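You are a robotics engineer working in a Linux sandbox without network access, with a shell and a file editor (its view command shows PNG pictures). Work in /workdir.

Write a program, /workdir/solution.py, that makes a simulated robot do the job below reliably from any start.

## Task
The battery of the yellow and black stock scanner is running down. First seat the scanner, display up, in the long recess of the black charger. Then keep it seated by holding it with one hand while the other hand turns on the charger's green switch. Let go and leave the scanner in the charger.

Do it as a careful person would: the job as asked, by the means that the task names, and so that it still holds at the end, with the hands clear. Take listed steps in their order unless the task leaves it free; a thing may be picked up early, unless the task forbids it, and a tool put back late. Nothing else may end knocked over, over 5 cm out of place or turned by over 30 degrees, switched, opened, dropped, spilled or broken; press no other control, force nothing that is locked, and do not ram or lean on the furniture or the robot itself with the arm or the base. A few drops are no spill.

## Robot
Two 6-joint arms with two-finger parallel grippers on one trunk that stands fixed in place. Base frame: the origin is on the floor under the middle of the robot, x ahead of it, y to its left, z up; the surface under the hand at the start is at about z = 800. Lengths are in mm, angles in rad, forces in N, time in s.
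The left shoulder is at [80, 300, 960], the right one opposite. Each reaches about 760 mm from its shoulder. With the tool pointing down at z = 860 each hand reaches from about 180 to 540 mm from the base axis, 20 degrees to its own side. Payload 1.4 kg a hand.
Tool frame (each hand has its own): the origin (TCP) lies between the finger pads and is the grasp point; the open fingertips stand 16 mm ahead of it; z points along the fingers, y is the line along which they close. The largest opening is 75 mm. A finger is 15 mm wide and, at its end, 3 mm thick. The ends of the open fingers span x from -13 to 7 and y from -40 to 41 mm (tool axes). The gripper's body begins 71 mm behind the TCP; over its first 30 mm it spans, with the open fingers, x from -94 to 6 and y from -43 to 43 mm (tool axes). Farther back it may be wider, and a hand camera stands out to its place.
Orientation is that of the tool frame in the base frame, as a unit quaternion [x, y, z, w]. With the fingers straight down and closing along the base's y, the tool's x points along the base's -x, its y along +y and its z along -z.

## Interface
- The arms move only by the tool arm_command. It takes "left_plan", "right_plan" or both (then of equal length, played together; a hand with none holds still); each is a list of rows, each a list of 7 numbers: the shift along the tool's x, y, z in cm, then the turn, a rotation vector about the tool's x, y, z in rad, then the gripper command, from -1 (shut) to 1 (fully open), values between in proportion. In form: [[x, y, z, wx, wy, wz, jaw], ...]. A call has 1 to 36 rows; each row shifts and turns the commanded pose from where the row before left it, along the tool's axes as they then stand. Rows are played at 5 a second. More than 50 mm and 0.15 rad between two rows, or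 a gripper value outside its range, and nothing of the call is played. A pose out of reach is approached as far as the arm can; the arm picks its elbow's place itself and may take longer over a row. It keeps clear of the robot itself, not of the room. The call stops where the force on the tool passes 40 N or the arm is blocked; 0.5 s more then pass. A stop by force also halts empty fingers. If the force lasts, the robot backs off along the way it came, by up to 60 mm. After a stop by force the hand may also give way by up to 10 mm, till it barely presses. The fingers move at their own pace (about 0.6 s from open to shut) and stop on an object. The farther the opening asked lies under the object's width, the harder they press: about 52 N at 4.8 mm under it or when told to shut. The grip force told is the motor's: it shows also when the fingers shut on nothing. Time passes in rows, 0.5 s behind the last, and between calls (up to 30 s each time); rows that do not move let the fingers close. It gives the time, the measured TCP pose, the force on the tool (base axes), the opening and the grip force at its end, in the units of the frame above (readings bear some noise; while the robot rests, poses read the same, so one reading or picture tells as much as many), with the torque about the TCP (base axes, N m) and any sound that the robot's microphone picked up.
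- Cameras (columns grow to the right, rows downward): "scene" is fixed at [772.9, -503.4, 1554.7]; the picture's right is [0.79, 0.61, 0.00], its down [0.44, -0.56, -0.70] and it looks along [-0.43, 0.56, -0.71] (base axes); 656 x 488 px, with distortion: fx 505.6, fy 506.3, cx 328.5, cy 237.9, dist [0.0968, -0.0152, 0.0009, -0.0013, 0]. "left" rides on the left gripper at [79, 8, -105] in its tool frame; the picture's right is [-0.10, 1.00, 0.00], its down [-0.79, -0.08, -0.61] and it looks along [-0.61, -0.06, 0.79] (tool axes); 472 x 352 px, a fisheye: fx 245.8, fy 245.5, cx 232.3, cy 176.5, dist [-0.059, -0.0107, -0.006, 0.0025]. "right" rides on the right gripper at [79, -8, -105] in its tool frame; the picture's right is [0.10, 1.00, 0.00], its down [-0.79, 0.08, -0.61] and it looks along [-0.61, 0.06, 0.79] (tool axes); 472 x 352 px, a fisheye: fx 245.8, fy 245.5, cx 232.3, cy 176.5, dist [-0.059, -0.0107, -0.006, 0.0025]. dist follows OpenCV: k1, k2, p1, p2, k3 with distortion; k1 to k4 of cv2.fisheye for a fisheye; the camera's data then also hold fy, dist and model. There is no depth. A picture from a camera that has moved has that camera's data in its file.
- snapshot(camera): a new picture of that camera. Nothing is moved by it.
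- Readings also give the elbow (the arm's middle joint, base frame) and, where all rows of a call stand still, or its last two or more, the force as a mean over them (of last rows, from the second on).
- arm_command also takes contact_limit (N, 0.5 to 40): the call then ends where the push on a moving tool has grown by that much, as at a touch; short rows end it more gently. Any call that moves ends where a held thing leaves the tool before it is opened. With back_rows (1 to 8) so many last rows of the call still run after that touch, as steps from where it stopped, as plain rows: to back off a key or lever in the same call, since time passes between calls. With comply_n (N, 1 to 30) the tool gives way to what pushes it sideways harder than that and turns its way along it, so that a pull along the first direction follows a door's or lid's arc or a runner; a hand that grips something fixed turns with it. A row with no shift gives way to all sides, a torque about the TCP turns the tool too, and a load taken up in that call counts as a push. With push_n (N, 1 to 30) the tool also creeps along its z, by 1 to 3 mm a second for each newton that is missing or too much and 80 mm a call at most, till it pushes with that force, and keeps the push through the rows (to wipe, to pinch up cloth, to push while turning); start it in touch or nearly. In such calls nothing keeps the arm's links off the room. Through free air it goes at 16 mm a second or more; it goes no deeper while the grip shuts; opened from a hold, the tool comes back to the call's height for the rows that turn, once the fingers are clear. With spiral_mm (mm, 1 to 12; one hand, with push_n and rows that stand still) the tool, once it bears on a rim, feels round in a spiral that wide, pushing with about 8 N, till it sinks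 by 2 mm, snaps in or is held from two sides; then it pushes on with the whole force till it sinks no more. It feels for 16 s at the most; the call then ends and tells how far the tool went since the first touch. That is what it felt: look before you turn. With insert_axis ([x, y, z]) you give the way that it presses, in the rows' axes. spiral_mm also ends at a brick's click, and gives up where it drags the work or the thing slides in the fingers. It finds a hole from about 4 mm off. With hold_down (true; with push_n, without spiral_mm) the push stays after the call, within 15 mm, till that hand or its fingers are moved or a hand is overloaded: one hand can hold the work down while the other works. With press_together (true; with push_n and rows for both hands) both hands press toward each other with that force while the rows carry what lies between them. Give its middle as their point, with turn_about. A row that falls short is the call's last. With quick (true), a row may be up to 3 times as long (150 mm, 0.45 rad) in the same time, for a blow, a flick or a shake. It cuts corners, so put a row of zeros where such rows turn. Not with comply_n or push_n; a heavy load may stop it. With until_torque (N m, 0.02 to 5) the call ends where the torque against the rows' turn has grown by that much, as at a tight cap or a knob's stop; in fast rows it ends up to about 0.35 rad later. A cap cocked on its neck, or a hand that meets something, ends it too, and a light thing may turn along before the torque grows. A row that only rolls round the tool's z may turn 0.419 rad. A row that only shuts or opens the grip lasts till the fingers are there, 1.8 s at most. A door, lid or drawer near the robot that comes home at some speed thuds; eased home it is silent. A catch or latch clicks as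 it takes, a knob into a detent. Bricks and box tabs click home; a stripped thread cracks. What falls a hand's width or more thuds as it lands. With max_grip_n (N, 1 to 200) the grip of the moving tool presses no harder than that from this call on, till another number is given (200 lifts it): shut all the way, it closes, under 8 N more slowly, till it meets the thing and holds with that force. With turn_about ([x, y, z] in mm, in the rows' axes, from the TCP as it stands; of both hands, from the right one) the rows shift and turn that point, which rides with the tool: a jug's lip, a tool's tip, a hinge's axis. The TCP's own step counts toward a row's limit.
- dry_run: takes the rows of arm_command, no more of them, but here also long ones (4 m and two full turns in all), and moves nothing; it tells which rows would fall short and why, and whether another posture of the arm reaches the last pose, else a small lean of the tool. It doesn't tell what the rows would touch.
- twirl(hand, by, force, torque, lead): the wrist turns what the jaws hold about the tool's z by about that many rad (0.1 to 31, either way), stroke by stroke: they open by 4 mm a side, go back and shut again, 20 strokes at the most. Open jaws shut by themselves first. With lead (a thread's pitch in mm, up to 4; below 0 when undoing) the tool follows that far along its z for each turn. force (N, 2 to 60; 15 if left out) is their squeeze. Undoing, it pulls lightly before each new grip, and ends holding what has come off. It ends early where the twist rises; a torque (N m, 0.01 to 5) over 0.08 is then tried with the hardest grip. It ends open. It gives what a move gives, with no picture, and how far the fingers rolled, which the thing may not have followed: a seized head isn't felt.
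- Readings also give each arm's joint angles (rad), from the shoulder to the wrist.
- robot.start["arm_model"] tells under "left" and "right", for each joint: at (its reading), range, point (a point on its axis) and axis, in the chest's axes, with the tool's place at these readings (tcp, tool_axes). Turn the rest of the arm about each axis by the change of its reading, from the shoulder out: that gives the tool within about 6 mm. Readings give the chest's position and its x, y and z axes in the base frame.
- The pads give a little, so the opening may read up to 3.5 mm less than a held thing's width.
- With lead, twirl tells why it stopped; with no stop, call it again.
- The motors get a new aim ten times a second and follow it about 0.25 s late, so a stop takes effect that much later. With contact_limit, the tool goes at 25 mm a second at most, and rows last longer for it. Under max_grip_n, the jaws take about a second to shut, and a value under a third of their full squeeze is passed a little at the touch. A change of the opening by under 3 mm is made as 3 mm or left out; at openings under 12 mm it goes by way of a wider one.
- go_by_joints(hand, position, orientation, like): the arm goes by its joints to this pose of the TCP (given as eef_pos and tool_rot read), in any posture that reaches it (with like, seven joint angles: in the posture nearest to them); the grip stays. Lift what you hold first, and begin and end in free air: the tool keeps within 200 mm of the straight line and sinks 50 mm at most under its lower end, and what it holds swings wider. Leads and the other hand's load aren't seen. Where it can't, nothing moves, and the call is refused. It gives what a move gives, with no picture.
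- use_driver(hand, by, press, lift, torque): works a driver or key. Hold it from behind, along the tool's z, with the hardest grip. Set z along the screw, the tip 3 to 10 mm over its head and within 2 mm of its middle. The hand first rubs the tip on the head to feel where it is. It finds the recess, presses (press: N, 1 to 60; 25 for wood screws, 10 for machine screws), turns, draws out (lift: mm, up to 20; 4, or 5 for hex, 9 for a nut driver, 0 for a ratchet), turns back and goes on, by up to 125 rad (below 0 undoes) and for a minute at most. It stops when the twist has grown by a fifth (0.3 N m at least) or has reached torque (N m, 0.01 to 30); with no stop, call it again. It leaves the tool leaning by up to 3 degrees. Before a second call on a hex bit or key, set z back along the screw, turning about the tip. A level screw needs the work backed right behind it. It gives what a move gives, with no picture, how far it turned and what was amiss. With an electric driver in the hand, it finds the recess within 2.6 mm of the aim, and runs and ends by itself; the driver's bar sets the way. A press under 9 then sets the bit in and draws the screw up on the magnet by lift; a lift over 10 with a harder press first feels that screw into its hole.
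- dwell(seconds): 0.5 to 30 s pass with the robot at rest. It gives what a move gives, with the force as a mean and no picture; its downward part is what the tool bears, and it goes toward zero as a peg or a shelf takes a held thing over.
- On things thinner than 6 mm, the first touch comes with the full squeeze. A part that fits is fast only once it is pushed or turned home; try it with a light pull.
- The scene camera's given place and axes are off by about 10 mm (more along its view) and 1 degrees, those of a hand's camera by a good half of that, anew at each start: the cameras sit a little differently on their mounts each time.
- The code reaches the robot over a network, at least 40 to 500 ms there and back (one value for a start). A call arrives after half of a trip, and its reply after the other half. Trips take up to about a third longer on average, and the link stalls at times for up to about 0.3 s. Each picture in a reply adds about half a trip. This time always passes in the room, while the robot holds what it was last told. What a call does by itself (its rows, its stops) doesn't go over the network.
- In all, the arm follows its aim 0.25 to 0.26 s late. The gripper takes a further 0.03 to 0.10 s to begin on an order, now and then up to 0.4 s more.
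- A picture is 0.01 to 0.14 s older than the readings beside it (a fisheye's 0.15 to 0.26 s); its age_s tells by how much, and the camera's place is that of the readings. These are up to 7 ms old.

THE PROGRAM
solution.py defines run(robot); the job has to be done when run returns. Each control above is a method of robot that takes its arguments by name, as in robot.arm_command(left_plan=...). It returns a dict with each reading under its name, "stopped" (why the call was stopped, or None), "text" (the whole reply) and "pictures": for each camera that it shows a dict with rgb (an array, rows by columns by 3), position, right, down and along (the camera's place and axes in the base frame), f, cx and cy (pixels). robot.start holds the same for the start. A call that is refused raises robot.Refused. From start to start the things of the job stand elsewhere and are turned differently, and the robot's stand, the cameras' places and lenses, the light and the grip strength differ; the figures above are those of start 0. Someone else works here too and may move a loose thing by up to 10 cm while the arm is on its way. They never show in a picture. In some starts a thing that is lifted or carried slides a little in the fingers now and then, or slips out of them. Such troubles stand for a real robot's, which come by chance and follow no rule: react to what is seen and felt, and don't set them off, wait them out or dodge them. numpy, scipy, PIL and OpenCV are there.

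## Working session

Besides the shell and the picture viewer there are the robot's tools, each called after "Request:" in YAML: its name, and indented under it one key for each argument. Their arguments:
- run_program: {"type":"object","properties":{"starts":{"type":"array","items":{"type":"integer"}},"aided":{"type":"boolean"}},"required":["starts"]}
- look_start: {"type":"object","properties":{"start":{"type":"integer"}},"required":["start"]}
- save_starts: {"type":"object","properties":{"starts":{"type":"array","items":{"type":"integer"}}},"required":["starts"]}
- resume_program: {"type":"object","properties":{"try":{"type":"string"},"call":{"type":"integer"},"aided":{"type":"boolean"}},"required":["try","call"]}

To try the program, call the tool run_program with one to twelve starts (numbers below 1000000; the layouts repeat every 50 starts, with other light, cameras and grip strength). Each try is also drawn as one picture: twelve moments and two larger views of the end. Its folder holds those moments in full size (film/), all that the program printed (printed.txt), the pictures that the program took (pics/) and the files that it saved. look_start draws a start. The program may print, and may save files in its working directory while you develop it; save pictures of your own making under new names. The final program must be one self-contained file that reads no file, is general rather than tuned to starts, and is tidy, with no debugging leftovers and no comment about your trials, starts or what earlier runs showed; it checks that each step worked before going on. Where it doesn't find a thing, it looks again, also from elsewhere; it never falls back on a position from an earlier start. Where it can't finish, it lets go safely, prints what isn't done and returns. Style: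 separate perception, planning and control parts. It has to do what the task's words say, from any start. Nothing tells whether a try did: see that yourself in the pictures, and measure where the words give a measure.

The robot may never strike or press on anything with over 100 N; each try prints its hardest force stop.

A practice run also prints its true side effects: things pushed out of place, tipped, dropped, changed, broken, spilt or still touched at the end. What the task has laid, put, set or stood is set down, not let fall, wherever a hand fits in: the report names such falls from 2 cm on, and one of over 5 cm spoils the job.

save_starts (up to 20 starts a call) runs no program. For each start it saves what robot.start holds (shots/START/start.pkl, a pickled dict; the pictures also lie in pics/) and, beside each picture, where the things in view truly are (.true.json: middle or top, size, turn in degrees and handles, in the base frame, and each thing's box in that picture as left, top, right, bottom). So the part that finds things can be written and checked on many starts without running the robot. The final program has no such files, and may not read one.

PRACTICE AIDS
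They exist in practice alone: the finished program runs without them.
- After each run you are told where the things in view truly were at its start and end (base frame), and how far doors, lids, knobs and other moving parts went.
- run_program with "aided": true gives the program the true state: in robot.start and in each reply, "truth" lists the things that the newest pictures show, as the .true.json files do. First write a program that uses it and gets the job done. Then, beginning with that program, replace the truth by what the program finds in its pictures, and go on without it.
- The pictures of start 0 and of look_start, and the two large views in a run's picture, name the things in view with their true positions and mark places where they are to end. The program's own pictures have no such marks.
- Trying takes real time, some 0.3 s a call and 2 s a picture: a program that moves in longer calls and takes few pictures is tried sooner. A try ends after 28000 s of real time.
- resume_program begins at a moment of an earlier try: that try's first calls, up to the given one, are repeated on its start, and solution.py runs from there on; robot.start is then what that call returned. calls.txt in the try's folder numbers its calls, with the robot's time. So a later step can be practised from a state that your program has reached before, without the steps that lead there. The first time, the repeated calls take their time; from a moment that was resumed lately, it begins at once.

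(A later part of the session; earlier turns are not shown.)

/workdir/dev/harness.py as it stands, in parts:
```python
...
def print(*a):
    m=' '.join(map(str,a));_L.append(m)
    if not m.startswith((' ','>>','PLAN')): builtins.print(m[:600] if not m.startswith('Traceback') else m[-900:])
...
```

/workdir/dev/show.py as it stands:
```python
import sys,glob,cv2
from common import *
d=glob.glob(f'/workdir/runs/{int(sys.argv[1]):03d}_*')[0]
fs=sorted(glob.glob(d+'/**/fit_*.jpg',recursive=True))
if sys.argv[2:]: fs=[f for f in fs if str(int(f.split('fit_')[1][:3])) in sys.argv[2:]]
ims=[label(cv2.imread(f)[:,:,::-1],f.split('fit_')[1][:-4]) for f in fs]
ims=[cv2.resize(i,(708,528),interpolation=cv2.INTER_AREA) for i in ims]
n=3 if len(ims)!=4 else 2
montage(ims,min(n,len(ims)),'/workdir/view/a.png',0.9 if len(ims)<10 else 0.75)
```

Request:
run_program:
  starts: [2,10,7]
  aided: true

```text
start 2: the program ran to its end; ended at 731 s after 541 calls; force stops 0; side effects: none; picture: runs/009_start2/film.png
truly, at the start (base frame, mm): stock scanner middle [313.0, -8.0, 818.0], turned -112.0 degrees; scanner cradle top [638.0, 0.0, 825.0], turned -90.0 degrees; scanner charger power switch middle [577.0, -55.0, 839.0], turned to -0.0 degrees (shut 0.0, open 56.0); infrared thermometer middle [484.0, -370.0, 818.0], turned 90.0 degrees; infrared thermometer measure button middle [499.0, -370.0, 836.0], slid to -0.0 (shut 0.0, open 4.0); thickness gauge lifting knob middle [445.0, 420.0, 908.0], slid to -0.0 (shut 0.0, open 18.0); thickness gauge zero button middle [451.0, 356.0, 988.0], slid to -0.0 (shut 0.0, open 4.0); thickness gauge power switch middle [497.0, 340.0, 844.0], turned to -0.0 degrees (shut 0.0, open 56.0); marker filter middle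 [280.0, 586.0, 850.0], turned 90.0 degrees; mixing bench third drawer middle [375.0, -67.0, 691.0], slid to 0.0 (shut 0.0, open 330.0); stock scanner scan button middle [300.0, -3.0, 836.0], slid to -0.0 (shut 0.0, open 4.0)
truly, at the end (base frame, mm): stock scanner middle [639.0, -3.0, 843.0], turned -87.0 degrees; scanner cradle top [638.0, 0.0, 825.0], turned -90.0 degrees; scanner charger power switch middle [593.0, -55.0, 839.0], turned to 56.0 degrees (shut 0.0, open 56.0); stock scanner scan button middle [624.0, -3.0, 861.0], slid to -0.0 (shut 0.0, open 4.0); infrared thermometer measure button middle [499.0, -370.0, 836.0], slid to -0.0 (shut 0.0, open 4.0); infrared thermometer middle [484.0, -370.0, 818.0], turned 90.0 degrees; thickness gauge lifting knob middle [445.0, 420.0, 908.0], slid to -0.0 (shut 0.0, open 18.0)
truly, parts that move: scanner charger power switch turns from 0 (shut) to 56 (open) degrees: -0 at the start, -0 to 56 on the way, 56 at the end; infrared thermometer measure button slides from 0 (shut) to 4 (open) mm: -0 at the start, -0 to -0 on the way, -0 at the end; thickness gauge lifting knob slides from 0 (shut) to 18 (open) mm: -0 at the start, -0 to -0 on the way, -0 at the end; thickness gauge zero button slides from 0 (shut) to 4 (open) mm: -0 at the start, -0 to -0 on the way, -0 at the end; thickness gauge power switch turns from 0 (shut) to 56 (open) degrees: -0 at the start, -0 to -0 on the way, -0 at the end; mixing bench third drawer slides from 0 (shut) to 330 (open) mm: 0 at the start, 0 to 0 on the way, 0 at the end; stock scanner scan button slides from 0 (shut) to 4 (open) mm: -0 at the start, -0 to -0 on the way, -0 at the end
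TROUBLE ('the scanner does not go into the recess',)
TROUBLE ('the scanner does not go into the recess',)
Done: the scanner is seated and the charger is on.

start 10: the program ran to its end; ended at 8 s after 4 calls; force stops 0; side effects: none; picture: runs/009_start10/film.png
truly, at the start (base frame, mm): stock scanner middle [314.0, 61.0, 818.0], turned 160.0 degrees; scanner cradle top [688.0, -50.0, 825.0], turned -90.0 degrees; scanner charger power switch middle [627.0, -105.0, 839.0], turned to -0.0 degrees (shut 0.0, open 56.0); thickness gauge lifting knob middle [495.0, 370.0, 908.0], slid to -0.0 (shut 0.0, open 18.0); infrared thermometer middle [607.0, -385.0, 818.0], turned 90.0 degrees; stock scanner scan button middle [319.0, 75.0, 836.0], slid to -0.0 (shut 0.0, open 4.0); marker filter middle [330.0, 536.0, 850.0], turned 90.0 degrees; infrared thermometer measure button middle [622.0, -385.0, 836.0], slid to -0.0 (shut 0.0, open 4.0); thickness gauge power switch middle [547.0, 290.0, 844.0], turned to -0.0 degrees (shut 0.0, open 56.0); mixing bench third drawer middle [425.0, -117.0, 691.0], slid to 0.0 (shut 0.0, open 330.0); marker filter middle [330.0, 579.0, 850.0], turned 90.0 degrees; marker filter middle [330.0, 622.0, 850.0], turned 90.0 degrees
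truly, at the end (base frame, mm): stock scanner middle [314.0, 61.0, 818.0], turned 160.0 degrees; scanner cradle top [688.0, -50.0, 825.0], turned -90.0 degrees; scanner charger power switch middle [627.0, -105.0, 839.0], turned to -0.0 degrees (shut 0.0, open 56.0); stock scanner scan button middle [319.0, 75.0, 836.0], slid to -0.0 (shut 0.0, open 4.0); infrared thermometer middle [607.0, -385.0, 818.0], turned 90.0 degrees; infrared thermometer measure button middle [622.0, -385.0, 836.0], slid to -0.0 (shut 0.0, open 4.0); thickness gauge zero button middle [501.0, 306.0, 988.0], slid to -0.0 (shut 0.0, open 4.0); mixing bench third drawer middle [425.0, -117.0, 691.0], slid to 0.0 (shut 0.0, open 330.0); thickness gauge lifting knob middle [495.0, 370.0, 908.0], slid to -0.0 (shut 0.0, open 18.0); thickness gauge power switch middle [547.0, 290.0, 844.0], turned to -0.0 degrees (shut 0.0, open 56.0)
truly, parts that move: scanner charger power switch turns from 0 (shut) to 56 (open) degrees: -0 at the start, -0 to -0 on the way, -0 at the end; thickness gauge lifting knob slides from 0 (shut) to 18 (open) mm: -0 at the start, -0 to -0 on the way, -0 at the end; stock scanner scan button slides from 0 (shut) to 4 (open) mm: -0 at the start, -0 to -0 on the way, -0 at the end; infrared thermometer measure button slides from 0 (shut) to 4 (open) mm: -0 at the start, -0 to -0 on the way, -0 at the end; thickness gauge power switch turns from 0 (shut) to 56 (open) degrees: -0 at the start, -0 to -0 on the way, -0 at the end; mixing bench third drawer slides from 0 (shut) to 330 (open) mm: 0 at the start, 0 to 0 on the way, 0 at the end; thickness gauge zero button slides from 0 (shut) to 4 (open) mm: -0 at the start, -0 to -0 on the way, -0 at the end
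TROUBLE ('the left hand finds no free way',)
Not done: seating the scanner and switching on, because the left hand finds no free way.

start 7: the program ran to its end; ended at 366 s after 227 calls; force stops 0; side effects: none; picture: runs/009_start7/film.png
truly, at the start (base frame, mm): stock scanner middle [416.0, 150.0, 818.0], turned 21.0 degrees; scanner cradle top [688.0, 0.0, 825.0], turned -90.0 degrees; scanner charger power switch middle [627.0, -55.0, 839.0], turned to -0.0 degrees (shut 0.0, open 56.0); thickness gauge zero button middle [501.0, 356.0, 988.0], slid to -0.0 (shut 0.0, open 4.0); thickness gauge lifting knob middle [495.0, 420.0, 908.0], slid to -0.0 (shut 0.0, open 18.0); thickness gauge power switch middle [547.0, 340.0, 844.0], turned to -0.0 degrees (shut 0.0, open 56.0); stock scanner scan button middle [421.0, 136.0, 836.0], slid to -0.0 (shut 0.0, open 4.0); infrared thermometer middle [607.0, -404.0, 818.0], turned 90.0 degrees; infrared thermometer measure button middle [622.0, -404.0, 836.0], slid to -0.0 (shut 0.0, open 4.0); marker filter middle [330.0, 586.0, 850.0], turned 90.0 degrees; marker filter middle [330.0, 629.0, 850.0], turned 90.0 degrees; marker filter middle [330.0, 672.0, 850.0], turned 90.0 degrees
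truly, at the end (base frame, mm): stock scanner middle [688.0, 125.0, 822.0], turned 100.0 degrees; scanner cradle top [688.0, 0.0, 825.0], turned -90.0 degrees; scanner charger power switch middle [627.0, -55.0, 839.0], turned to -0.0 degrees (shut 0.0, open 56.0); thickness gauge zero button middle [501.0, 356.0, 988.0], slid to -0.0 (shut 0.0, open 4.0); thickness gauge lifting knob middle [495.0, 420.0, 908.0], slid to -0.0 (shut 0.0, open 18.0); thickness gauge power switch middle [547.0, 340.0, 844.0], turned to -0.0 degrees (shut 0.0, open 56.0)
truly, parts that move: scanner charger power switch turns from 0 (shut) to 56 (open) degrees: -0 at the start, -0 to -0 on the way, -0 at the end; thickness gauge zero button slides from 0 (shut) to 4 (open) mm: -0 at the start, -0 to -0 on the way, -0 at the end; thickness gauge lifting knob slides from 0 (shut) to 18 (open) mm: -0 at the start, -0 to -0 on the way, -0 at the end; thickness gauge power switch turns from 0 (shut) to 56 (open) degrees: -0 at the start, -0 to -0 on the way, -0 at the end; stock scanner scan button slides from 0 (shut) to 4 (open) mm: -0 at the start, -0 to 0.7 on the way, 0.7 at the end; infrared thermometer measure button slides from 0 (shut) to 4 (open) mm: -0 at the start, -0 to -0 on the way, -0 at the end; mixing bench third drawer slides from 0 (shut) to 330 (open) mm: 0 at the start, 0 to 0 on the way, 0 at the end
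TROUBLE ('the scanner has moved',)
TROUBLE ('there is no free way for the scanner',)
TROUBLE ('the left hand was stopped: stopped in row 19 (left hand): the held thing left the tool; the commanded pose is now the measured one',)
TROUBLE ('the left hand was stopped: stopped in row 5 (left hand): the held thing left the tool; the commanded pose is now the measured one',)
TROUBLE ('the left hand finds no free way',)
TROUBLE ('the left hand finds no free way',)
TROUBLE ('the left hand finds no free way',)
TROUBLE ('the left hand finds no free way',)
Not done: seating the scanner and switching on, because the left hand finds no free way.
```

```bash
cd /workdir && cat runs/009_start10/log.txt; echo; grep -v '^       err' runs/009_start2/log.txt | sed -e 's/handerr/he/' | cut -c1-230 | head -120
```

```text
>> work
>> survey
  #1 t3 left 7r  pos[280.9, 258.8, 946.7] F[-0.3, 0.9, -1.3] op75.1 g0.1 q3 1.946  
       err [-1.7, 0.5, -3.9, 0.1, 0.6, -0.2] 
  #2 t6 left 13r  pos[328.5, 130.8, 1020.3] F[-0.3, 1.0, -1.7] op75.1 g0.0 q3 1.908  
       err [-1.5, 0.8, 0.3, 0.1, 0.8, 0.3] 
  #3 look scene charger [239/0.94] [671.1, -44.3, 800.0] ypr[-0.9, 0.0, 0.0] 0.4s
  #4 look left charger [125/0.93] [687.5, -53.0, 800.0] ypr[-0.8, 0.0, 0.0] handerr[0.8, -4.8, 8.0, -0.1, -3.9, -2.1] 0.2s
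TROUBLE ('the left hand finds no free way',)
Not done: seating the scanner and switching on, because the left hand finds no free way.

>> work
>> survey
  #1 t3 left 7r  pos[282.8, 260.2, 940.6] F[0.0, -0.2, -2.5] op75.0 g0.1 q3 1.963  
  #2 t6 left 13r  pos[328.8, 130.4, 1019.4] F[0.8, 0.7, -1.7] op75.0 g0.0 q3 1.918  
  #3 look scene charger [249/0.94] [639.7, -31.1, 800.0] ypr[-0.4, 0.0, -0.0] 0.4s
  #4 look left charger [142/0.93] [637.6, -5.6, 800.0] ypr[-0.6, 0.0, -0.0] he[2.2, 0.0, 2.6, 1.1, -1.4, 0.5] 0.2s
  #5 t11 left 17r  pos[328.7, 150.3, 1042.9] F[-2.0, 0.9, -0.6] op75.0 g0.1 q3 1.487  
  #6 look left gauge [123/0.94 71/0.86] [445.4, 374.3, 800.0] ypr[0.3, 0.0, -0.0] rel [-196.4, 377.7, 0.0] ypr[1.0, -0.0, 0.0] he[3.0, -6.2, 4.0, 1.9, -1.6, 0.0] 0.4s
>> attempt
>> watch
  #7 t17 right 23r  pos[550.6, -166.8, 970.2] F[-7.4, -0.2, -2.3] op75.0 g0.1 q3 0.756  
>> seat_scanner
>> find_scanner
  #8 look left scanner  NOT FOUND 0.1s
  #9 look right scanner [234/0.91 49/0.80 80/0.86] [313.7, -10.4, 800.0] ypr[-22.9, 0.0, 0.0] rel [-323.8, -8.4, -0.0] ypr[-22.2, 0.0, 0.0] ERR [1.2, -0.4, -0.0] tilt0 he[-3.0, -5.8, -3.6, -0.8, 0.7, 0.6] 0.3s
PLAN grip [-34.0, 0.0, 22.0] ypr[0.0, -0.0, 0.0] open 64 place [412.6, -3.1, 800.0] ypr[-0.6, 0.0, -0.0] 0.5s
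>> grasp
  #10 t20 left 3r  pos[329.2, 150.6, 1043.2] F[-1.3, 1.0, -2.0] op64.0 g0.0 q3 1.487  
  #11 t24 left 18r  pos[288.0, 12.2, 886.3] F[-2.2, 3.7, 0.0] op64.0 g0.1 q3 1.438  
  #12 look left scanner [4/1.00 0/0.00 203/0.96] [313.5, -10.3, 800.0] ypr[-22.0, -0.0, 0.0] rel [-324.0, -8.3, -0.0] ypr[-21.4, 0.0, 0.0] ERR [1.0, -0.3, -0.0] tilt0 he[5.4, -0.9, -0.7, 2.4, -1.2, 0.3] 0.3s
  #13 t26 left 3r  pos[280.7, 5.9, 886.4] F[0.0, 0.4, 0.4] op64.0 g0.1 q3 1.44  
  #14 look left scanner [4/0.80 0/0.00 198/0.95] [313.1, -11.4, 800.0] ypr[-22.8, -0.0, -0.0] rel [-324.4, -9.5, -0.0] ypr[-22.1, 0.0, 0.0] ERR [0.6, -1.5, -0.0] tilt0 he[6.1, -1.2, -0.4, 2.5, -1.0, -0.3] 0.3s
  #15 t28 left 6r  pos[280.2, 5.0, 863.0] F[0.7, 0.4, 0.3] op64.0 g0.0 q3 1.527  
  #16 t29 left 2r  pos[278.3, 6.5, 856.9] F[-0.4, 0.5, 1.7] op64.0 g0.0 q3 1.531  
  #17 look left scanner [10/1.00 0/0.00 207/0.94] [314.2, -10.9, 800.0] ypr[-22.8, -0.0, 0.0] rel [-323.3, -9.0, -0.0] ypr[-22.2, -0.0, 0.0] ERR [1.7, -1.0, -0.0] tilt0 he[6.4, -0.5, -0.5, 2.7, -0.7, -0.4] 0.3s
  #18 t32 left 7r  pos[277.7, 7.2, 823.9] F[0.6, -0.2, 1.8] op64.0 g0.1 q3 1.606  
  #19 t32 left 2r  pos[278.1, 8.5, 821.5] F[-2.4, 1.2, 1.4] op64.0 g0.2 q3 1.607  
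  #20 t34 left 2r  pos[278.8, 7.7, 821.3] F[0.4, 1.2, 0.1] op64.0 g0.0 q3 1.607  
>> close_on
  #21 t35 left 3r  pos[279.2, 8.2, 821.1] F[-1.3, 1.2, 0.5] op35.7 g52.7 q3 1.607  
>> lift
  #22 t37 left 5r  pos[274.9, 13.0, 833.8] F[-0.6, -0.5, -3.6] op35.7 g53.1 q3 1.573  
  #23 t38 left 4r  pos[279.0, 7.6, 848.0] F[1.7, -1.7, -3.7] op35.7 g52.8 q3 1.564  
  #24 look right scanner [233/0.91 50/0.79 58/0.97] [314.5, -11.5, 825.2] ypr[-23.1, -1.0, 0.1] rel [-323.0, -9.5, 25.2] ypr[-22.5, -1.0, 0.1] ERR [1.7, -0.4, -0.8] tilt0 he[-3.2, -5.6, -3.7, -0.7, 0.6, 0.6] 0.4s
  #25 t42 left 10r  pos[374.0, -0.2, 863.8] F[-7.8, 5.3, -3.2] op35.7 g52.8 q3 1.08  
  #26 t43 left 3r  pos[376.8, 1.3, 854.8] F[-1.1, 0.2, -0.2] op35.7 g52.6 q3 1.089  
  #27 look right scanner [228/0.89 43/0.83 73/0.95] [411.8, -3.1, 831.5] ypr[-0.2, 0.8, -0.7] rel [-225.8, -0.1, 31.5] ypr[0.4, 0.8, -0.7] ERR [-0.5, 2.1, -1.5] tilt1 he[-3.4, -5.2, -4.0, -0.7, 0.6, 0.5] 0.3s
>> set_down
  #28 t46 left 9r  pos[376.7, 1.2, 823.7] F[-1.2, 2.1, -0.8] op35.7 g53.1 q3 1.148  
  #29 t47 left 3r  pos[378.1, 1.3, 822.4] F[-0.9, 0.7, 1.3] op35.7 g53.4 q3 1.15  
>> open_fingers
  #30 t48 left 3r  pos[378.3, 1.0, 822.3] F[-0.6, 0.0, 0.4] op48.8 g0.1 q3 1.15  
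>> withdraw
  #31 t51 left 11r  pos[378.6, 2.5, 890.9] F[-2.8, 1.2, -1.0] op48.8 g0.0 q3 0.93  
>> find_scanner
  #32 look left scanner [41/0.95 20/1.00 182/0.95] [415.0, -3.6, 800.0] ypr[-0.6, 0.0, 0.0] rel [-222.6, -0.5, 0.0] ypr[0.0, 0.0, 0.0] ERR [0.4, 0.5, 0.0] tilt0 he[4.4, -3.3, -1.0, 2.8, -0.6, -1.0] 0.3s
PLAN grip [-45.0, 0.0, 21.0] ypr[0.0, -44.0, 0.0] open 64 place False 0.2s
>> grasp
  #33 t53 left 3r  pos[379.2, 1.9, 890.1] F[2.0, -2.7, -0.2] op63.8 g0.0 q3 0.934  
  #34 t56 left 13r  pos[369.2, 2.5, 887.1] F[2.9, -4.2, 0.7] op63.8 g0.0 q3 1.89  
  #35 look left scanner [93/0.93 41/0.87 128/0.76] [415.6, -3.8, 800.0] ypr[-0.3, -0.0, 0.0] rel [-222.0, -0.7, -0.0] ypr[0.4, -0.0, 0.0] ERR [1.0, 0.3, -0.0] tilt0 he[1.2, -4.2, 4.9, 1.5, -1.3, 0.2] 0.3s
  #36 t58 left 3r  pos[372.2, 0.6, 888.1] F[-0.7, 2.6, 0.9] op63.8 g0.0 q3 1.89  
  #37 t60 left 3r  pos[372.0, 0.5, 879.0] F[-1.1, 2.5, 0.0] op63.8 g0.0 q3 1.885  
  #38 look left scanner [86/0.86 37/0.86 123/0.76] [415.3, -4.4, 800.0] ypr[-0.1, -0.0, 0.0] rel [-222.3, -1.3, -0.0] ypr[0.5, -0.0, 0.0] ERR [0.7, -0.3, -0.0] tilt0 he[1.8, -4.5, 5.3, 1.6, -1.4, 0.3] 0.3s
  #39 t62 left 6r  pos[373.9, -1.6, 857.1] F[0.3, 0.5, 1.9] op63.8 g0.1 q3 1.925  
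  #40 t63 left 2r  pos[372.7, 0.5, 850.5] F[-0.2, -0.4, 1.4] op63.8 g0.0 q3 1.948  
  #41 look left scanner [35/0.48 35/0.85 53/0.34] [37/0.49 35/0.85 46/0.31] [41/0.52 35/0.85 42/0.28] [37/0.45 35/0.85 38/0.25] NOT FOUND 0.9s
  #42 look right scanner [230/0.90 48/0.76 92/0.93] [414.6, -4.8, 800.0] ypr[0.0, 0.0, 0.0] rel [-222.9, -1.7, -0.0] ypr[0.6, -0.0, 0.0] ERR [0.1, -0.7, -0.0] tilt0 he[-2.8, -6.0, -3.0, -0.9, 0.7, 0.8] 0.3s
  #43 t67 left 7r  pos[372.4, 0.5, 815.9] F[0.9, -1.0, 1.0] op63.8 g0.1 q3 1.979  
>> close_on
  #44 t68 left 3r  pos[373.0, -0.7, 815.9] F[-0.6, 2.0, 1.5] op35.5 g52.7 q3 1.979  
>> lift
  #45 t70 left 5r  pos[366.0, 8.7, 822.4] F[0.1, 0.0, -4.5] op35.5 g52.8 q3 1.963  
  #46 t71 left 5r  pos[367.9, 1.4, 839.1] F[0.5, 0.5, -4.0] op35.5 g52.6 q3 1.946  
  #47 t72 left 2r  pos[371.2, -0.7, 841.4] F[0.1, 1.0, -4.5] op35.5 g53.3 q3 1.946  
  #48 look right scanner [234/0.91 46/0.74 78/0.95] [411.3, -4.0, 822.9] ypr[0.5, 1.0, 0.7] rel [-226.3, -0.9, 22.9] ypr[1.1, 1.0, 0.7] ERR [0.0, 1.9, -1.1] tilt1 he[-3.2, -5.3, -3.9, -0.8, 0.6, 0.5] 0.3s
>> insert
  #49 t74 left 4r  pos[384.3, -0.9, 863.7] F[-1.2, 0.2, -4.0] op35.5 g53.2 q3 1.92  
  #50 look right scanner [229/0.89 46/0.74 78/0.95] [423.5, -5.7, 846.2] ypr[-0.3, -0.7, -0.2] rel [-214.1, -2.5, 46.2] ypr[0.3, -0.7, -0.2] ERR [-0.3, 2.6, -1.8] tilt1 he[-3.5, -5.0, -4.2, -0.8, 0.6, 0.4] 0.4s
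  #51 t80 left 22r  pos[597.2, -3.4, 887.7] F[-10.2, 5.7, -3.2] op35.5 g52.9 q3 0.815  
  #52 t81 left 3r  pos[598.6, -1.5, 873.3] F[-1.9, 0.1, -0.6] op35.5 g52.7 q3 0.822  
  #53 t82 left 2r  pos[597.3, -0.5, 865.6] F[-4.1, 2.7, -1.6] op35.5 g53.3 q3 0.855  
  #54 t83 left 2r  pos[597.2, 0.2, 865.8] F[5.7, -4.6, -0.9] op35.5 g53.5 q3 0.855  
  #55 look right scanner [139/0.86 7/0.78 65/0.82] [638.0, -5.7, 844.6] ypr[-2.9, -0.2, -0.2] rel [0.4, -0.1, 44.6] ypr[-2.2, -0.2, -0.2] ERR [2.3, 4.0, -2.4] tilt1 he[-3.4, -5.2, -3.8, -0.8, 0.6, 0.5] 0.3s
  #56 t85 left 2r  pos[599.1, 0.8, 872.5] F[-6.7, 5.0, -3.1] op35.5 g53.2 q3 0.789  
  #57 t86 left 2r  pos[597.0, -0.6, 865.1] F[-4.7, 4.8, -2.0] op35.5 g52.3 q3 0.787  
  #58 look right scanner [143/0.86 6/0.67 59/0.81] [638.5, -2.9, 844.9] ypr[-0.4, -0.2, 0.5] rel [0.9, 2.7, 44.9] ypr[0.2, -0.2, 0.5] ERR [1.8, 3.6, -2.1] tilt1 he[-3.6, -4.9, -3.9, -0.8, 0.6, 0.5] 0.3s
>> set_down
  #59 t88 left 6r  pos[600.5, -5.1, 854.1] F[4.0, -2.1, 0.5] op35.5 g53.3 q3 0.815  
  #60 t90 left 8r  pos[602.3, -5.9, 851.6] F[5.5, -3.2, 2.9] op35.5 g52.7 q3 0.867  
>> open_fingers
  #61 t92 left 3r  pos[600.1, -4.5, 849.9] F[0.5, -0.9, 2.1] op48.6 g0.1 q3 0.867  
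  #62 look right scanner [137/0.86 4/0.80 46/0.64] [644.7, -5.8, 826.9] ypr[-0.5, -3.0, -10.4] rel [7.1, -0.2, 26.9] ypr[0.2, -3.0, -10.4] ERR [3.2, 7.1, -4.4] tilt12 he[-3.6, -5.2, -3.6, -0.8, 0.7, 0.5] 0.2s
>> withdraw
  #63 t95 left 12r  pos[600.1, -4.5, 921.2] F[1.9, -1.6, 0.7] op48.6 g0.0 q3 0.565  
>> find_scanner
  #64 look left scanner [136/0.70 0/0.00 105/0.64] [644.8, -13.5, 830.3] ypr[1.8, -1.0, -11.4] rel [7.3, -7.8, 30.3] ypr[2.4, -1.0, -11.4] ERR [3.9, -0.3, -1.0] tilt12 he[2.7, -8.6, 3.2, 1.8, -1.0, 0.5] 0.3s
PLAN grip [-45.0, 0.0, 21.0] ypr[0.0, -44.0, 0.0] open 64 place False 0.4s
>> grasp
  #65 t98 left 3r  pos[599.8, -4.2, 919.8] F[3.5, -1.6, 1.2] op63.6 g0.0 q3 0.571  
  #66 t99 left 4r  pos[599.0, -2.5, 905.1] F[6.2, -4.3, 0.1] op63.6 g0.1 q3 0.911  
  #67 look left scanner [193/0.82 0/0.00 83/0.52] [642.5, -13.9, 830.8] ypr[3.1, -0.8, -12.2] rel [5.0, -8.3, 30.8] ypr[3.8, -0.8, -12.2] ERR [1.5, -0.5, -0.6] tilt12 he[1.3, -9.9, 2.0, 1.5, -1.2, 0.3] 0.3s
  #68 t101 left 3r  pos[599.8, -4.5, 913.0] F[-2.1, 1.2, -1.9] op63.6 g0.0 q3 0.885  
  #69 look left scanner [158/0.78 0/0.00 74/0.46] [156/0.71 0/0.00 108/0.64] [644.0, -13.4, 829.8] ypr[1.9, -1.5, -11.2] rel [6.5, -7.7, 29.8] ypr[2.5, -1.5, -11.2] ERR [2.9, -0.2, -1.5] tilt12 he[1.3, -10.8, 2.2, 1.8, -1.0, 0.3] 
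  #70 t103 left 6r  pos[603.4, -0.6, 887.9] F[3.7, -2.9, 0.0] op63.6 g0.0 q3 1.005  
  #71 t104 left 2r  pos[601.6, 0.7, 879.8] F[-7.6, 3.3, -1.5] op63.6 g0.0 q3 1.03  
  #72 t105 left 2r  pos[603.8, -0.7, 885.7] F[-2.2, 1.7, -0.1] op63.6 g0.0 q3 1.012  
  #73 t106 left 2r  pos[603.3, -0.5, 885.7] F[-2.0, 0.5, -0.2] op63.6 g0.1 q3 1.011  
  #74 look left scanner [206/0.75 0/0.00 44/0.27] [205/0.73 0/0.00 38/0.26] [222/0.61 0/0.00 11/0.19] [173/0.68 0/0.00 40/0.26] [152/0.68 0/0.00 28/0.18] NOT FOUND 1.2s
  #75 look right scanner [141/0.87 24/0.92 51/0.59] [642.9, -10.1, 830.3] ypr[1.9, 0.1, -11.5] rel [5.3, -4.5, 30.3] ypr[2.6, 0.1, -11.5] ERR [2.2, 3.1, -1.1] tilt12 he[-3.5, -5.5, -3.4, -0.8, 0.7, 0.6] 0.2s
  #76 t110 left 7r  pos[603.4, 0.9, 859.0] F[-4.0, 1.9, 1.1] op63.6 g0.1 q3 1.038  
  #77 t112 left 3r  pos[603.1, 3.1, 850.9] F[0.5, -0.4, 1.3] op63.6 g0.1 q3 1.065  
  #78 t113 left 2r  pos[602.6, 2.3, 849.4] F[0.0, 0.5, 1.5] op63.6 g0.1 q3 1.07  
>> close_on
  #79 t114 left 3r  pos[602.4, 1.6, 849.6] F[-1.5, -0.9, 1.9] op35.9 g52.8 q3 1.07  
>> lift
  #80 t116 left 5r  pos[597.8, 3.8, 852.7] F[-5.0, 2.6, -1.3] op35.9 g52.9 q3 1.038  
  #81 t117 left 4r  pos[597.0, 4.3, 854.6] F[-2.7, 1.0, -2.8] op35.9 g53.2 q3 1.018  
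  #82 t119 left 4r  pos[598.7, 3.6, 858.4] F[3.2, -0.5, -4.1] op35.9 g52.8 q3 1.019  
  #83 t120 left 3r  pos[603.1, 2.0, 873.1] F[12.8, -8.5, -1.6] op35.9 g53.0 q3 1.023  
  #84 look right scanner [158/0.83 18/0.95 55/0.68] [641.5, -9.7, 851.7] ypr[-0.7, -0.4, -12.0] rel [4.0, -4.1, 51.7] ypr[-0.1, -0.4, -12.0] ERR [0.9, 1.7, -0.7] tilt12 he[-3.4, -5.2, -3.5, -0.8, 0.7, 0.6] 0.4s
>> insert
  #85 t122 left 6r  pos[600.9, -0.6, 880.5] F[-7.7, 5.5, -2.6] op35.9 g53.1 q3 0.822  
  #86 t124 left 3r  pos[601.5, 1.4, 870.3] F[-4.1, 3.0, -1.4] op35.9 g52.0 q3 0.801  
  #87 t124 left 2r  pos[601.0, 1.4, 868.1] F[0.3, -0.7, -0.2] op35.9 g53.0 q3 0.799  
  #88 t126 left 2r  pos[599.1, 0.6, 866.0] F[-3.1, 1.9, -1.4] op35.9 g52.6 q3 0.78  
  #89 look right scanner [147/0.89 12/0.86 59/0.79] [639.3, -2.8, 845.1] ypr[-0.7, -0.2, 0.2] rel [1.7, 2.9, 45.1] ypr[-0.1, -0.2, 0.2] ERR [1.6, 2.8, -1.9] tilt0 he[-3.7, -4.8, -3.9, -0.7, 0.7, 0.5] 0.3s
  #90 t127 left 2r  pos[596.8, -1.5, 863.0] F[-5.7, 5.7, -1.1] op35.9 g52.9 q3 0.775  
  #91 t128 left 2r  pos[598.3, -2.7, 867.4] F[-6.3, 5.4, -1.7] op35.9 g52.7 q3 0.75  
  #92 look right scanner [145/0.87 13/0.87 61/0.78] [638.4, -6.1, 846.3] ypr[-1.2, -0.5, 0.2] rel [0.8, -0.6, 46.3] ypr[-0.5, -0.5, 0.2] ERR [0.7, 3.4, -1.7] tilt0 he[-4.0, -4.5, -4.4, -0.7, 0.6, 0.4] 0.3s
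```

View /workdir/runs/009_start7/film.png

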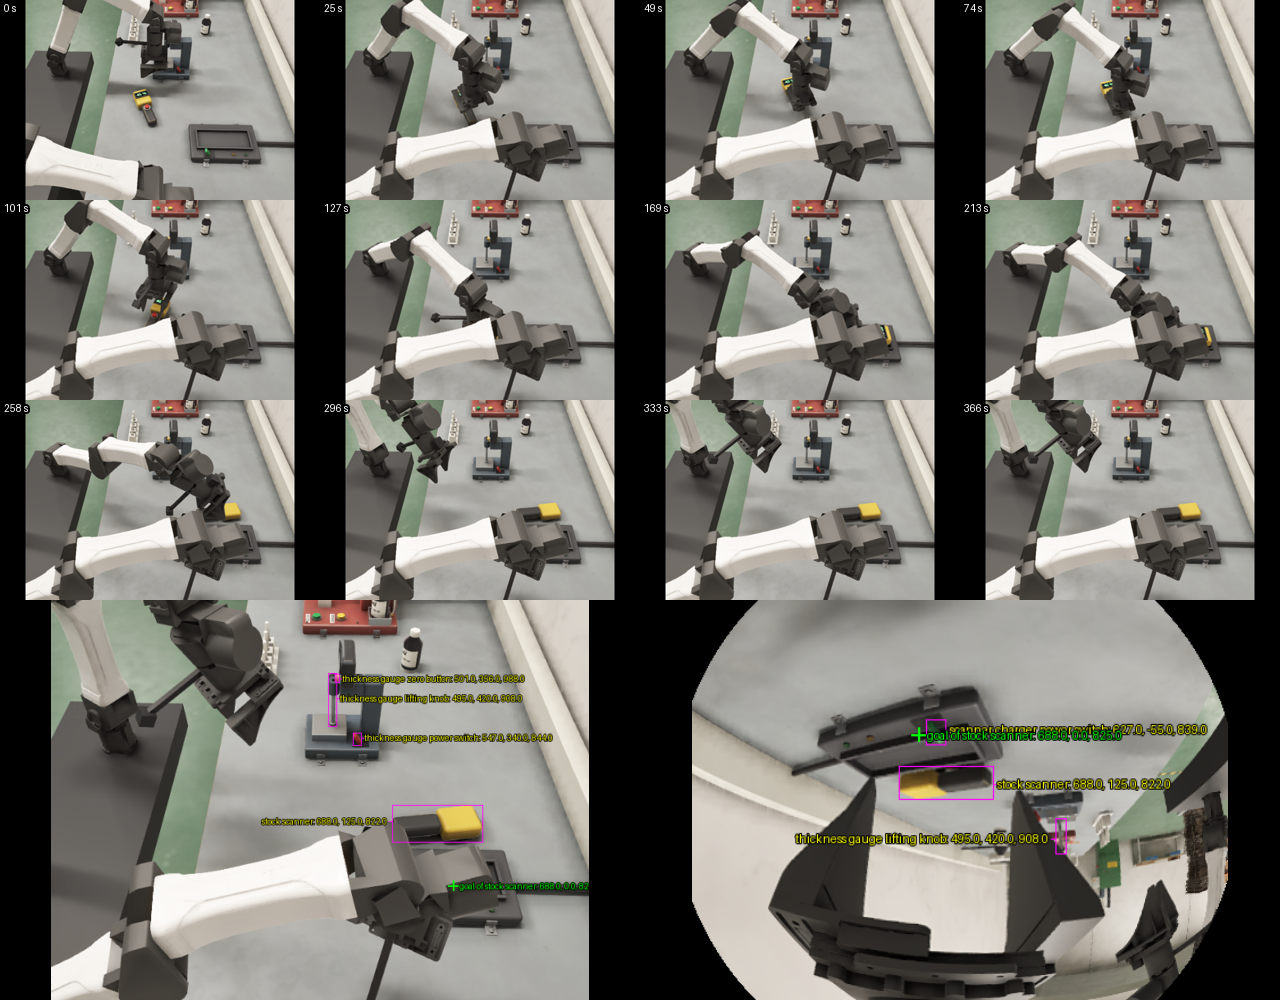

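```bash
cd /workdir && cat > dev/lg.sh <<'E'
#!/bin/bash
# lg.sh run start [from] [to]
f=$(ls -d /workdir/runs/$(printf %03d $1)_start$2)/log.txt
python3 - "$f" "${3:-0}" "${4:-9999}" "${5:-}" <<'P'
import sys,re
L=open(sys.argv[1]).read().split('\n');a,b=int(sys.argv[2]),int(sys.argv[3]);mode=sys.argv[4];n=0;out=[]
for l in L:
    m=re.match(r'\s+#(\d+)',l)
    if m:n=int(m.group(1))
    if not a<=n<=b: continue
    l=l.replace('handerr','he').replace(', ',' ').replace('-0.0','0').replace('.0 ',' ').replace('.0]',']').replace('scanner [','[').strip()
    if ' rel ' in l: l=re.sub(r'\] \[[-\d. ]+\] ypr\[[-\d. ]+\] rel','] rel',l)
    l=re.sub(r' [\d.]+s$','',l)
    if l.startswith('err'):
        if mode!='l' and out: out[-1]+=' '+l
    elif l.startswith('>>'):
        if l[3:] not in('close_on','open_fingers','withdraw','work','attempt','seat_scanner','find_scanner'): out.append(l)
    elif mode=='l' and re.match(r'#\d+ t\d',l) and 'stopped' not in l and 'heard' not in l: pass
    else: out.append(l)
print('\n'.join(out))
P
E
chmod +x dev/lg.sh; dev/lg.sh 9 7 0 200 l | cut -c1-250
```

```text
>> survey
#3 look scene charger [222/0.84] [675.1 13.1 800] ypr[0 0 0]
#4 look left charger [129/0.93] [684.8 -1.1 800] ypr[0 0 0] he[-3.8 6.6 -7.6 1 2.8 2.4]
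#6 look left gauge [110/0.93 85/0.80] rel [-201.2 374.5 0] ypr[1.1 0 0] he[-2.7 -0.4 -1.9 2 2.2 2.5]
>> watch
#8 look left [111/0.94 93/0.87 123/0.95] rel [-273.8 147.8 0] ypr[112 0 0] ERR [-1.8 -2.2 0] tilt0 he[-3 -0.3 -0.7 2.1 2.3 2.4]
PLAN grip [-34 0 22] ypr[180 0 0] open 64 place [424.8 -1.2 800] ypr[25 0 0]
>> grasp
#11 look left [82/0.90 0/0.00 193/0.94] rel [-272.1 149.5 0] ypr[110.9 0 0] ERR [-0.1 -0.5 0] tilt0 he[-3.6 5.1 0.1 2.3 2.8 1.8]
#14 look left [93/0.92 0/0.00 20/0.10] [92/0.91 0/0.00 140/0.87] rel [-242.9 197.7 0] ypr[110 0 0] ERR [1.1 -0.3 0] tilt0 he[-3.5 5.9 1 2.7 3.1 1.8]
TROUBLE ('the scanner has moved',)
>> let_go
>> watch
#17 look left [99/0.91 0/0.00 117/0.98] rel [-243.1 199 0] ypr[109.9 0 0] ERR [0.9 1 0] tilt0 he[-3.4 6.3 0.3 2.5 3 1.6]
PLAN grip [-34 0 22] ypr[180 0 0] open 64 place [459.8 -1.2 800] ypr[25 0 0]
>> grasp
#20 look left [62/0.94 0/0.00 181/0.93] rel [-243.4 198 0] ypr[110.1 0 0] ERR [0.6 0 0] tilt0 he[-3.6 2.8 1.1 2.4 2.9 1.4]
#22 look left [53/0.88 0/0.00 187/0.93] rel [-243.9 197.6 0] ypr[110.2 0 0] ERR [0.1 -0.4 0] tilt0 he[-4.1 2.4 1 2.3 2.9 1.5]
#24 look left [63/0.86 0/0.00 216/0.95] rel [-243.2 197.1 0] ypr[110.1 0 0] ERR [0.8 -0.9 0] tilt0 he[-3.5 2.4 1.3 2.6 3 1.5]
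>> lift
#31 look right [184/0.76 10/0.77 21/0.66] NOT FOUND
#32 look left [85/0.89 0/0.00 213/0.93] rel [-237.7 193.2 26.4] ypr[110.5 -0.2 0.3] ERR [4.4 -2.9 0.4] tilt1 he[0.7 1.6 -1.2 3 3 1.7]
TROUBLE ('there is no free way for the scanner',)
>> let_go
>> watch
#37 look left [79/0.91 0/0.00 178/0.90] rel [-240.8 193.8 0] ypr[110.3 0 0] ERR [1.2 -0.2 0] tilt0 he[-3.2 2.4 0.2 2.5 3.1 1.6]
PLAN grip [-34 0 22] ypr[180 0 0] open 64 place [459.8 -1.2 800] ypr[25 0 0]
>> grasp
#40 look left [52/0.90 0/0.00 183/0.92] rel [-241.9 193.7 0] ypr[110.5 0 0] ERR [0.1 -0.3 0] tilt0 he[-4.3 3.9 0.3 2.4 3 1.8]
#42 look left [52/0.88 0/0.00 178/0.90] rel [-242.4 194 0] ypr[110.6 0 0] ERR [-0.4 0 0] tilt0 he[-4.7 4.2 0.6 2.2 2.9 1.9]
#45 look left [63/0.85 0/0.00 216/0.92] rel [-241 193.5 0] ypr[110.6 0 0] ERR [1 -0.5 0] tilt0 he[-3.4 4.1 1 2.5 3 1.8]
>> lift
#51 look right [183/0.75 9/0.82 21/0.66] NOT FOUND
#52 look left [90/0.89 0/0.00 216/0.94] rel [-239.3 189.6 23.5] ypr[110.1 -0.4 0.7] ERR [4 -2.4 -0.5] tilt1 he[0.8 1.7 -1.3 3 3 1.6]
#53 t81 left 32r  pos[440.9 48.4 858] F[1.8 -1.6 -0.1] op0 g37.9 q3 1.325 stopped in row 19 (left hand): the held thing left the tool; the commanded pose is now the measured one {'stopped in row 19 (left hand)': 'the held thing left the tool; the com
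TROUBLE ('the left hand was stopped: stopped in row 19 (left hand): the held thing left the tool; the commanded pose is now the measured one',)
>> let_go
>> watch
#56 look left [119/0.91 0/0.00 149/0.93] rel [-233.4 109.2 0] ypr[68 0 0] ERR [-0.4 -0.8 0] tilt0 he[-4.7 4.5 -3 3.1 3.1 2]
PLAN grip [-34 0 22] ypr[0 0 0] open 64 place [459.8 -1.2 800] ypr[0 0 0]
>> grasp
#60 look left [126/0.93 13/1.00 176/0.87] rel [-232.8 109.9 0] ypr[68.3 0 0] ERR [0.2 -0.1 0] tilt0 he[-3.8 5.9 -4.9 2 3.4 2]
#62 look left [125/0.94 12/1.00 175/0.86] rel [-232.6 110.2 0] ypr[68.2 0 0] ERR [0.4 0.2 0] tilt0 he[-3.8 6.2 -4.4 2 3.4 1.9]
#66 look left [106/0.95 0/0.00 179/0.81] rel [-232.1 110.5 0] ypr[68.2 0 0] ERR [0.9 0.5 0] tilt0 he[-3.5 6.9 -4.3 2 3.4 2]
>> lift
#72 look right [186/0.77 7/0.78 35/0.71] rel [-232 110.4 23.4] ypr[68.9 0.7 -0.3] ERR [1 0.6 -0.6] tilt0 he[-8.8 -1.4 -6.1 1.3 3.4 -2.1]
#75 look right [186/0.77 5/0.83 80/1.00] rel [-227.6 5.2 21.8] ypr[-0.7 4.7 1] ERR [0.9 2.8 -2.3] tilt5 he[-9.1 -1.1 -5.9 1.3 3.4 -2.2]
>> set_down
#80 look left [44/0.92 22/0.96 182/0.92] rel [-225.1 0.5 0] ypr[-0.6 0 0] ERR [0.9 0.5 0] tilt0 he[-5.2 7.9 -4 2.3 3.8 1.6]
PLAN grip [-45 0 21] ypr[0 -51 0] open 64 place False
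>> grasp
#83 look left [77/0.89 35/0.85 101/0.64] rel [-224.9 0 0] ypr[-0.3 0 0] ERR [1.1 0 0] tilt0 he[-4.9 8.2 -8.7 1.5 2.4 2.1]
#86 look left [91/0.89 32/0.84 108/0.68] rel [-225.1 -0.5 0] ypr[-0.2 0 0] ERR [0.9 -0.5 0] tilt0 he[-4.6 7.5 -8.2 1.5 2.4 2.3]
#89 look left [61/0.77 34/0.89 102/0.64] rel [-224.7 -0.4 0] ypr[0.1 0 0] ERR [1.3 -0.4 0] tilt0 he[-3.6 6.7 -7.9 1.6 2.4 2.1]
>> lift
#95 look right [185/0.76 15/0.79 91/0.98] rel [-227.4 0.1 21.8] ypr[-0.9 0.8 -0.1] ERR [-0.1 1.2 -2.2] tilt1 he[-8.5 -2.1 -5.4 1.4 3.6 -2]
>> insert
#97 look right [185/0.76 15/0.79 91/0.95] rel [-213.6 -0.5 44.7] ypr[0 -0.5 -0.8] ERR [0.3 2.8 -2.3] tilt1 he[-9.1 -1.5 -5.9 1.4 3.5 -2.1]
#102 look right [137/0.79 7/0.88 55/0.85] rel [-0.1 -0.9 45.2] ypr[-1.4 3.8 0.3] ERR [3.1 5 -2.8] tilt5 he[-8.9 -0.9 -6.2 1.4 3.5 -2.2]
#107 look right [156/0.81 8/0.89 52/0.80] rel [1 -1.7 51.3] ypr[1.1 -0.9 -0.9] ERR [1.7 2.6 -1.7] tilt1 he[-9.2 -1.1 -6.6 1.6 3.4 -2.2]
#111 look right [139/0.79 8/0.89 57/0.84] rel [0.4 -2.2 47.4] ypr[-1.3 0 0.3] ERR [2.4 3.7 -1.6] tilt1 he[-9.7 -1.4 -6.7 1.7 3.4 -2.3]
#113 look right [136/0.79 9/1.00 53/0.80] rel [0.1 -0.8 45] ypr[-0.6 0.1 0.1] ERR [2.1 4.2 -2] tilt1 he[-9.7 -1.5 -6.4 1.7 3.4 -2.3]
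>> set_down
#117 look right [137/0.82 14/0.93 36/0.59] rel [7.2 -4 28.4] ypr[-0.3 -2.5 -10.9] ERR [3.5 5.4 -2.9] tilt13 he[-9.6 -2 -6.4 1.6 3.4 -2.2]
#119 look left [186/0.87 0/0.00 57/0.37] [186/0.87 0/0.00 47/0.31] [137/0.85 0/0.00 39/0.26] [180/0.87 0/0.00 43/0.28] NOT FOUND
#120 look right [133/0.80 8/0.80 56/0.63] rel [6.4 -4.1 29.6] ypr[-0.3 -0.7 -11.7] ERR [3.2 5.5 -1.8] tilt13 he[-9.5 -1.8 -6.6 1.7 3.5 -2.2]
PLAN grip [-45 0 21] ypr[0 -53 0] open 64 place False
>> grasp
#123 look left [149/0.72 0/0.00 100/0.63] rel [6.5 -9.8 30.4] ypr[1.1 -1.1 -12.3] ERR [3 0 -1] tilt13 he[-2.4 -0.4 -15.2 1 3 1.9]
#125 look left [138/0.73 0/0.00 60/0.37] [137/0.72 0/0.00 49/0.32] [135/0.73 0/0.00 38/0.26] [103/0.64 0/0.00 47/0.28] [72/0.54 0/0.00 26/0.16] [103/0.73 0/0.00 30/0.19] NOT FOUND
#126 look right [135/0.81 8/0.73 56/0.64] rel [5 -6.7 30.8] ypr[0.7 -0.3 -12.3] ERR [1.8 3.1 -0.6] tilt13 he[-9.4 -1.6 -5.8 1.4 3.5 -2.2]
#131 look left [206/0.78 0/0.00 53/0.34] [213/0.79 0/0.00 59/0.37] [155/0.67 0/0.00 45/0.26] NOT FOUND
#132 look right [129/0.78 9/0.90 51/0.64] rel [4.8 -6.9 30.7] ypr[0.5 -0.5 -12.3] ERR [1.7 2.9 -0.7] tilt13 he[-9.4 -2 -5.8 1.5 3.6 -2.2]
>> lift
#142 look right [138/0.78 9/0.90 43/0.65] rel [2.9 -3.1 46.2] ypr[-1.9 -0.9 -11.3] ERR [0.8 1.4 -0.2] tilt12 he[-9.6 -2.6 -6.4 1.7 3.5 -2.2]
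>> insert
#145 look right [149/0.80 9/1.00 50/0.82] rel [1.4 0.8 48.4] ypr[-0.3 -0.4 -0.3] ERR [1.2 1.9 -0.6] tilt1 he[-9.4 -1.9 -6.8 1.7 3.5 -2.2]
#147 look right [139/0.81 8/0.89 45/0.74] rel [1 1.3 45.3] ypr[-0.6 -0.1 0.1] ERR [1.9 3.3 -1.7] tilt0 he[-9.7 -1.9 -6.8 1.7 3.4 -2.2]
>> set_down
#151 look right [127/0.81 11/0.85 36/0.60] rel [5.9 -1.2 28.6] ypr[0 -1.5 -10.4] ERR [3.5 6 -2.7] tilt12 he[-10.1 -2.1 -6.3 1.7 3.4 -2.3]
#153 look left [102/0.46 0/0.00 90/0.65] rel [5.4 -5.1 31.2] ypr[-0.2 -0.8 -13.3] ERR [4.1 1 -0.3] tilt12 he[-16.4 6.4 -33.9 0.3 5.3 2.2]
PLAN grip [-45 0 21] ypr[0 -53 0] open 64 place False
>> grasp
#156 look left [21/0.08 0/0.00 14/0.10] [20/0.07 0/0.00 3/0.02] NOT FOUND
#157 look right [135/0.81 8/0.89 45/0.64] rel [4 -2 29.9] ypr[-1.5 -0.6 -11.8] ERR [2.9 3.7 -1.4] tilt12 he[-10 -2.1 -6.4 1.6 3.3 -2.2]
#162 look left [126/0.90 0/0.00 104/0.75] rel [5 -6.2 30.5] ypr[-0.4 -0.8 -11.9] ERR [3.8 -0.5 -0.9] tilt12 he[-1.5 0.2 -13.5 0.3 3 2.1]
#167 look left [213/0.79 0/0.00 81/0.52] rel [0.9 -7.1 31.7] ypr[1.2 0.7 -11.6] ERR [0.1 -1.5 0.3] tilt12 he[-3.1 0.9 -13.7 0.5 3.1 2.3]
>> lift
#176 look right [133/0.80 8/0.89 43/0.61] rel [-3.1 -3.9 35.3] ypr[0.9 -0.4 -10] ERR [-0.2 -0.7 1.1] tilt9 he[-10.3 -3.1 -5.1 1.6 3.5 -2.2]
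>> insert
#177 t251 left 5r  pos[653.6 -12.1 935.4] F[1.9 -1.6 1.5] op0 g31.5 q3 0.806 stopped in row 5 (left hand): the held thing left the tool; the commanded pose is now the measured one {'stopped in row 5 (left hand)': 'the held thing left the tool; the co
TROUBLE ('the left hand was stopped: stopped in row 5 (left hand): the held thing left the tool; the commanded pose is now the measured one',)
>> let_go
#178 t252 left 3r  pos[654.2 -11.3 936] F[4.7 -2.3 1] op48.1 g0 q3 0.805  {'heard': 'click'}
>> watch
#180 look left [23/0.32 0/0.00 16/0.11] [31/0.36 0/0.00 16/0.13] [31/0.31 0/0.00 18/0.20] [27/0.28 0/0.00 25/0.27] [28/0.32 0/0.00 8/0.09] [25/0.27 0/0.00 12/0.10] [26/0.33 0/0.00 7/0.07] [25/0.23 0/0.00 5/0.06] [30/0.31 0/0.00 11/0.10] [26/0.31 0/0.
#181 look right [183/0.75 17/0.85 5/0.07] [145/0.81 18/0.90 15/0.17] [162/0.78 17/0.85 13/0.16] [160/0.77 18/0.90 14/0.16] [135/0.81 18/0.95 11/0.13] NOT FOUND
#182 look scene [19/0.83 42/0.78 3/0.07] [21/0.75 41/0.76 0/0.00] [21/0.75 41/0.76 6/0.18] NOT FOUND
#184 look left [122/0.95 69/0.76 7/0.12] [94/0.95 68/0.75 8/0.14] [122/0.94 68/0.75 16/0.25] [104/0.95 68/0.75 10/0.15] [109/0.95 69/0.76 7/0.09] [105/0.95 67/0.74 7/0.11] [105/0.95 67/0.74 9/0.15] [113/0.94 67/0.74 14/0.20] NOT FOUND
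#185 look right [186/0.76 17/0.85 4/0.06] [145/0.83 17/0.85 7/0.08] [166/0.79 17/0.85 11/0.14] [162/0.76 16/0.80 17/0.19] [148/0.79 17/0.85 13/0.15] [166/0.85 17/0.85 18/0.24] NOT FOUND
#186 look scene [17/0.74 98/0.70 3/0.07] [19/0.70 100/0.71 0/0.00] [19/0.70 100/0.71 6/0.07] [19/0.70 100/0.71 9/0.12] [19/0.70 100/0.71 7/0.11] NOT FOUND
#188 look left [93/0.92 70/0.89 9/0.13] [81/0.90 70/0.89 14/0.21] [108/0.92 70/0.89 11/0.15] [105/0.93 70/0.89 13/0.17] [105/0.93 71/0.90 10/0.15] [105/0.93 71/0.90 11/0.15] NOT FOUND
#189 look right [186/0.76 18/0.90 8/0.11] [147/0.83 18/0.90 10/0.12] [166/0.79 17/0.85 16/0.20] [164/0.83 18/0.90 13/0.17] [146/0.82 18/0.90 7/0.07] [160/0.77 18/0.90 17/0.19] NOT FOUND
#190 look scene [17/0.74 100/0.71 4/0.10] [18/0.69 101/0.72 0/0.00] [18/0.69 101/0.72 6/0.07] [18/0.69 102/0.73 9/0.13] [18/0.69 101/0.72 9/0.14] NOT FOUND
TROUBLE ('the left hand finds no free way',)
>> let_go
>> watch
#192 look left [93/0.93 83/0.84 9/0.13] [83/0.92 82/0.83 14/0.21] [110/0.92 82/0.84 15/0.21] [110/0.92 83/0.84 20/0.31] [106/0.92 83/0.84 7/0.09] [105/0.93 83/0.84 8/0.12] [107/0.94 83/0.84 11/0.14] [106/0.93 83/0.84 11/0.15] NOT FOUND
#193 look right [186/0.76 17/0.85 7/0.10] [144/0.81 17/0.85 9/0.11] [164/0.83 17/0.85 18/0.23] [159/0.77 17/0.85 17/0.20] [167/0.80 17/0.85 16/0.20] [169/0.82 17/0.85 10/0.15] NOT FOUND
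#194 look scene [17/0.74 100/0.71 2/0.05] [18/0.69 100/0.71 0/0.00] [18/0.69 100/0.71 5/0.06] [18/0.69 100/0.71 8/0.11] [19/0.73 101/0.72 8/0.12] NOT FOUND
#196 look left [122/0.92 65/0.73 6/0.10] [94/0.91 65/0.73 9/0.15] [123/0.92 64/0.72 13/0.20] [104/0.92 64/0.72 9/0.13] [102/0.91 65/0.73 8/0.11] [109/0.92 65/0.73 6/0.08] [103/0.92 65/0.73 6/0.10] [103/0.91 64/0.72 12/0.20] [112/0.93 65/0.73 7/0.12] 
#197 look right [186/0.76 15/0.75 6/0.08] [143/0.83 15/0.75 12/0.14] [161/0.77 15/0.75 19/0.21] [166/0.79 15/0.75 15/0.19] [169/0.82 15/0.75 14/0.19] [148/0.84 15/0.75 8/0.08] NOT FOUND
#198 look scene [17/0.74 100/0.71 3/0.07] [18/0.69 102/0.73 0/0.00] [18/0.69 99/0.71 4/0.04] [19/0.73 100/0.71 8/0.11] [18/0.69 100/0.71 6/0.09] NOT FOUND
#200 look left [92/0.92 81/0.84 9/0.13] [83/0.91 81/0.84 14/0.21] [105/0.93 81/0.84 5/0.07] [105/0.91 81/0.84 8/0.10] [106/0.92 81/0.84 10/0.14] [105/0.92 81/0.84 6/0.08] NOT FOUND
```

```bash
cd /workdir/dev && sed -i 's|d=glob.glob(f.*|d=glob.glob(f"/workdir/runs/{int(sys.argv[1]):03d}_start{sys.argv[2]}")[0];sys.argv.pop(2)|' show.py && python show.py 9 2 41 55 62 74
```

```text
(no output)
```

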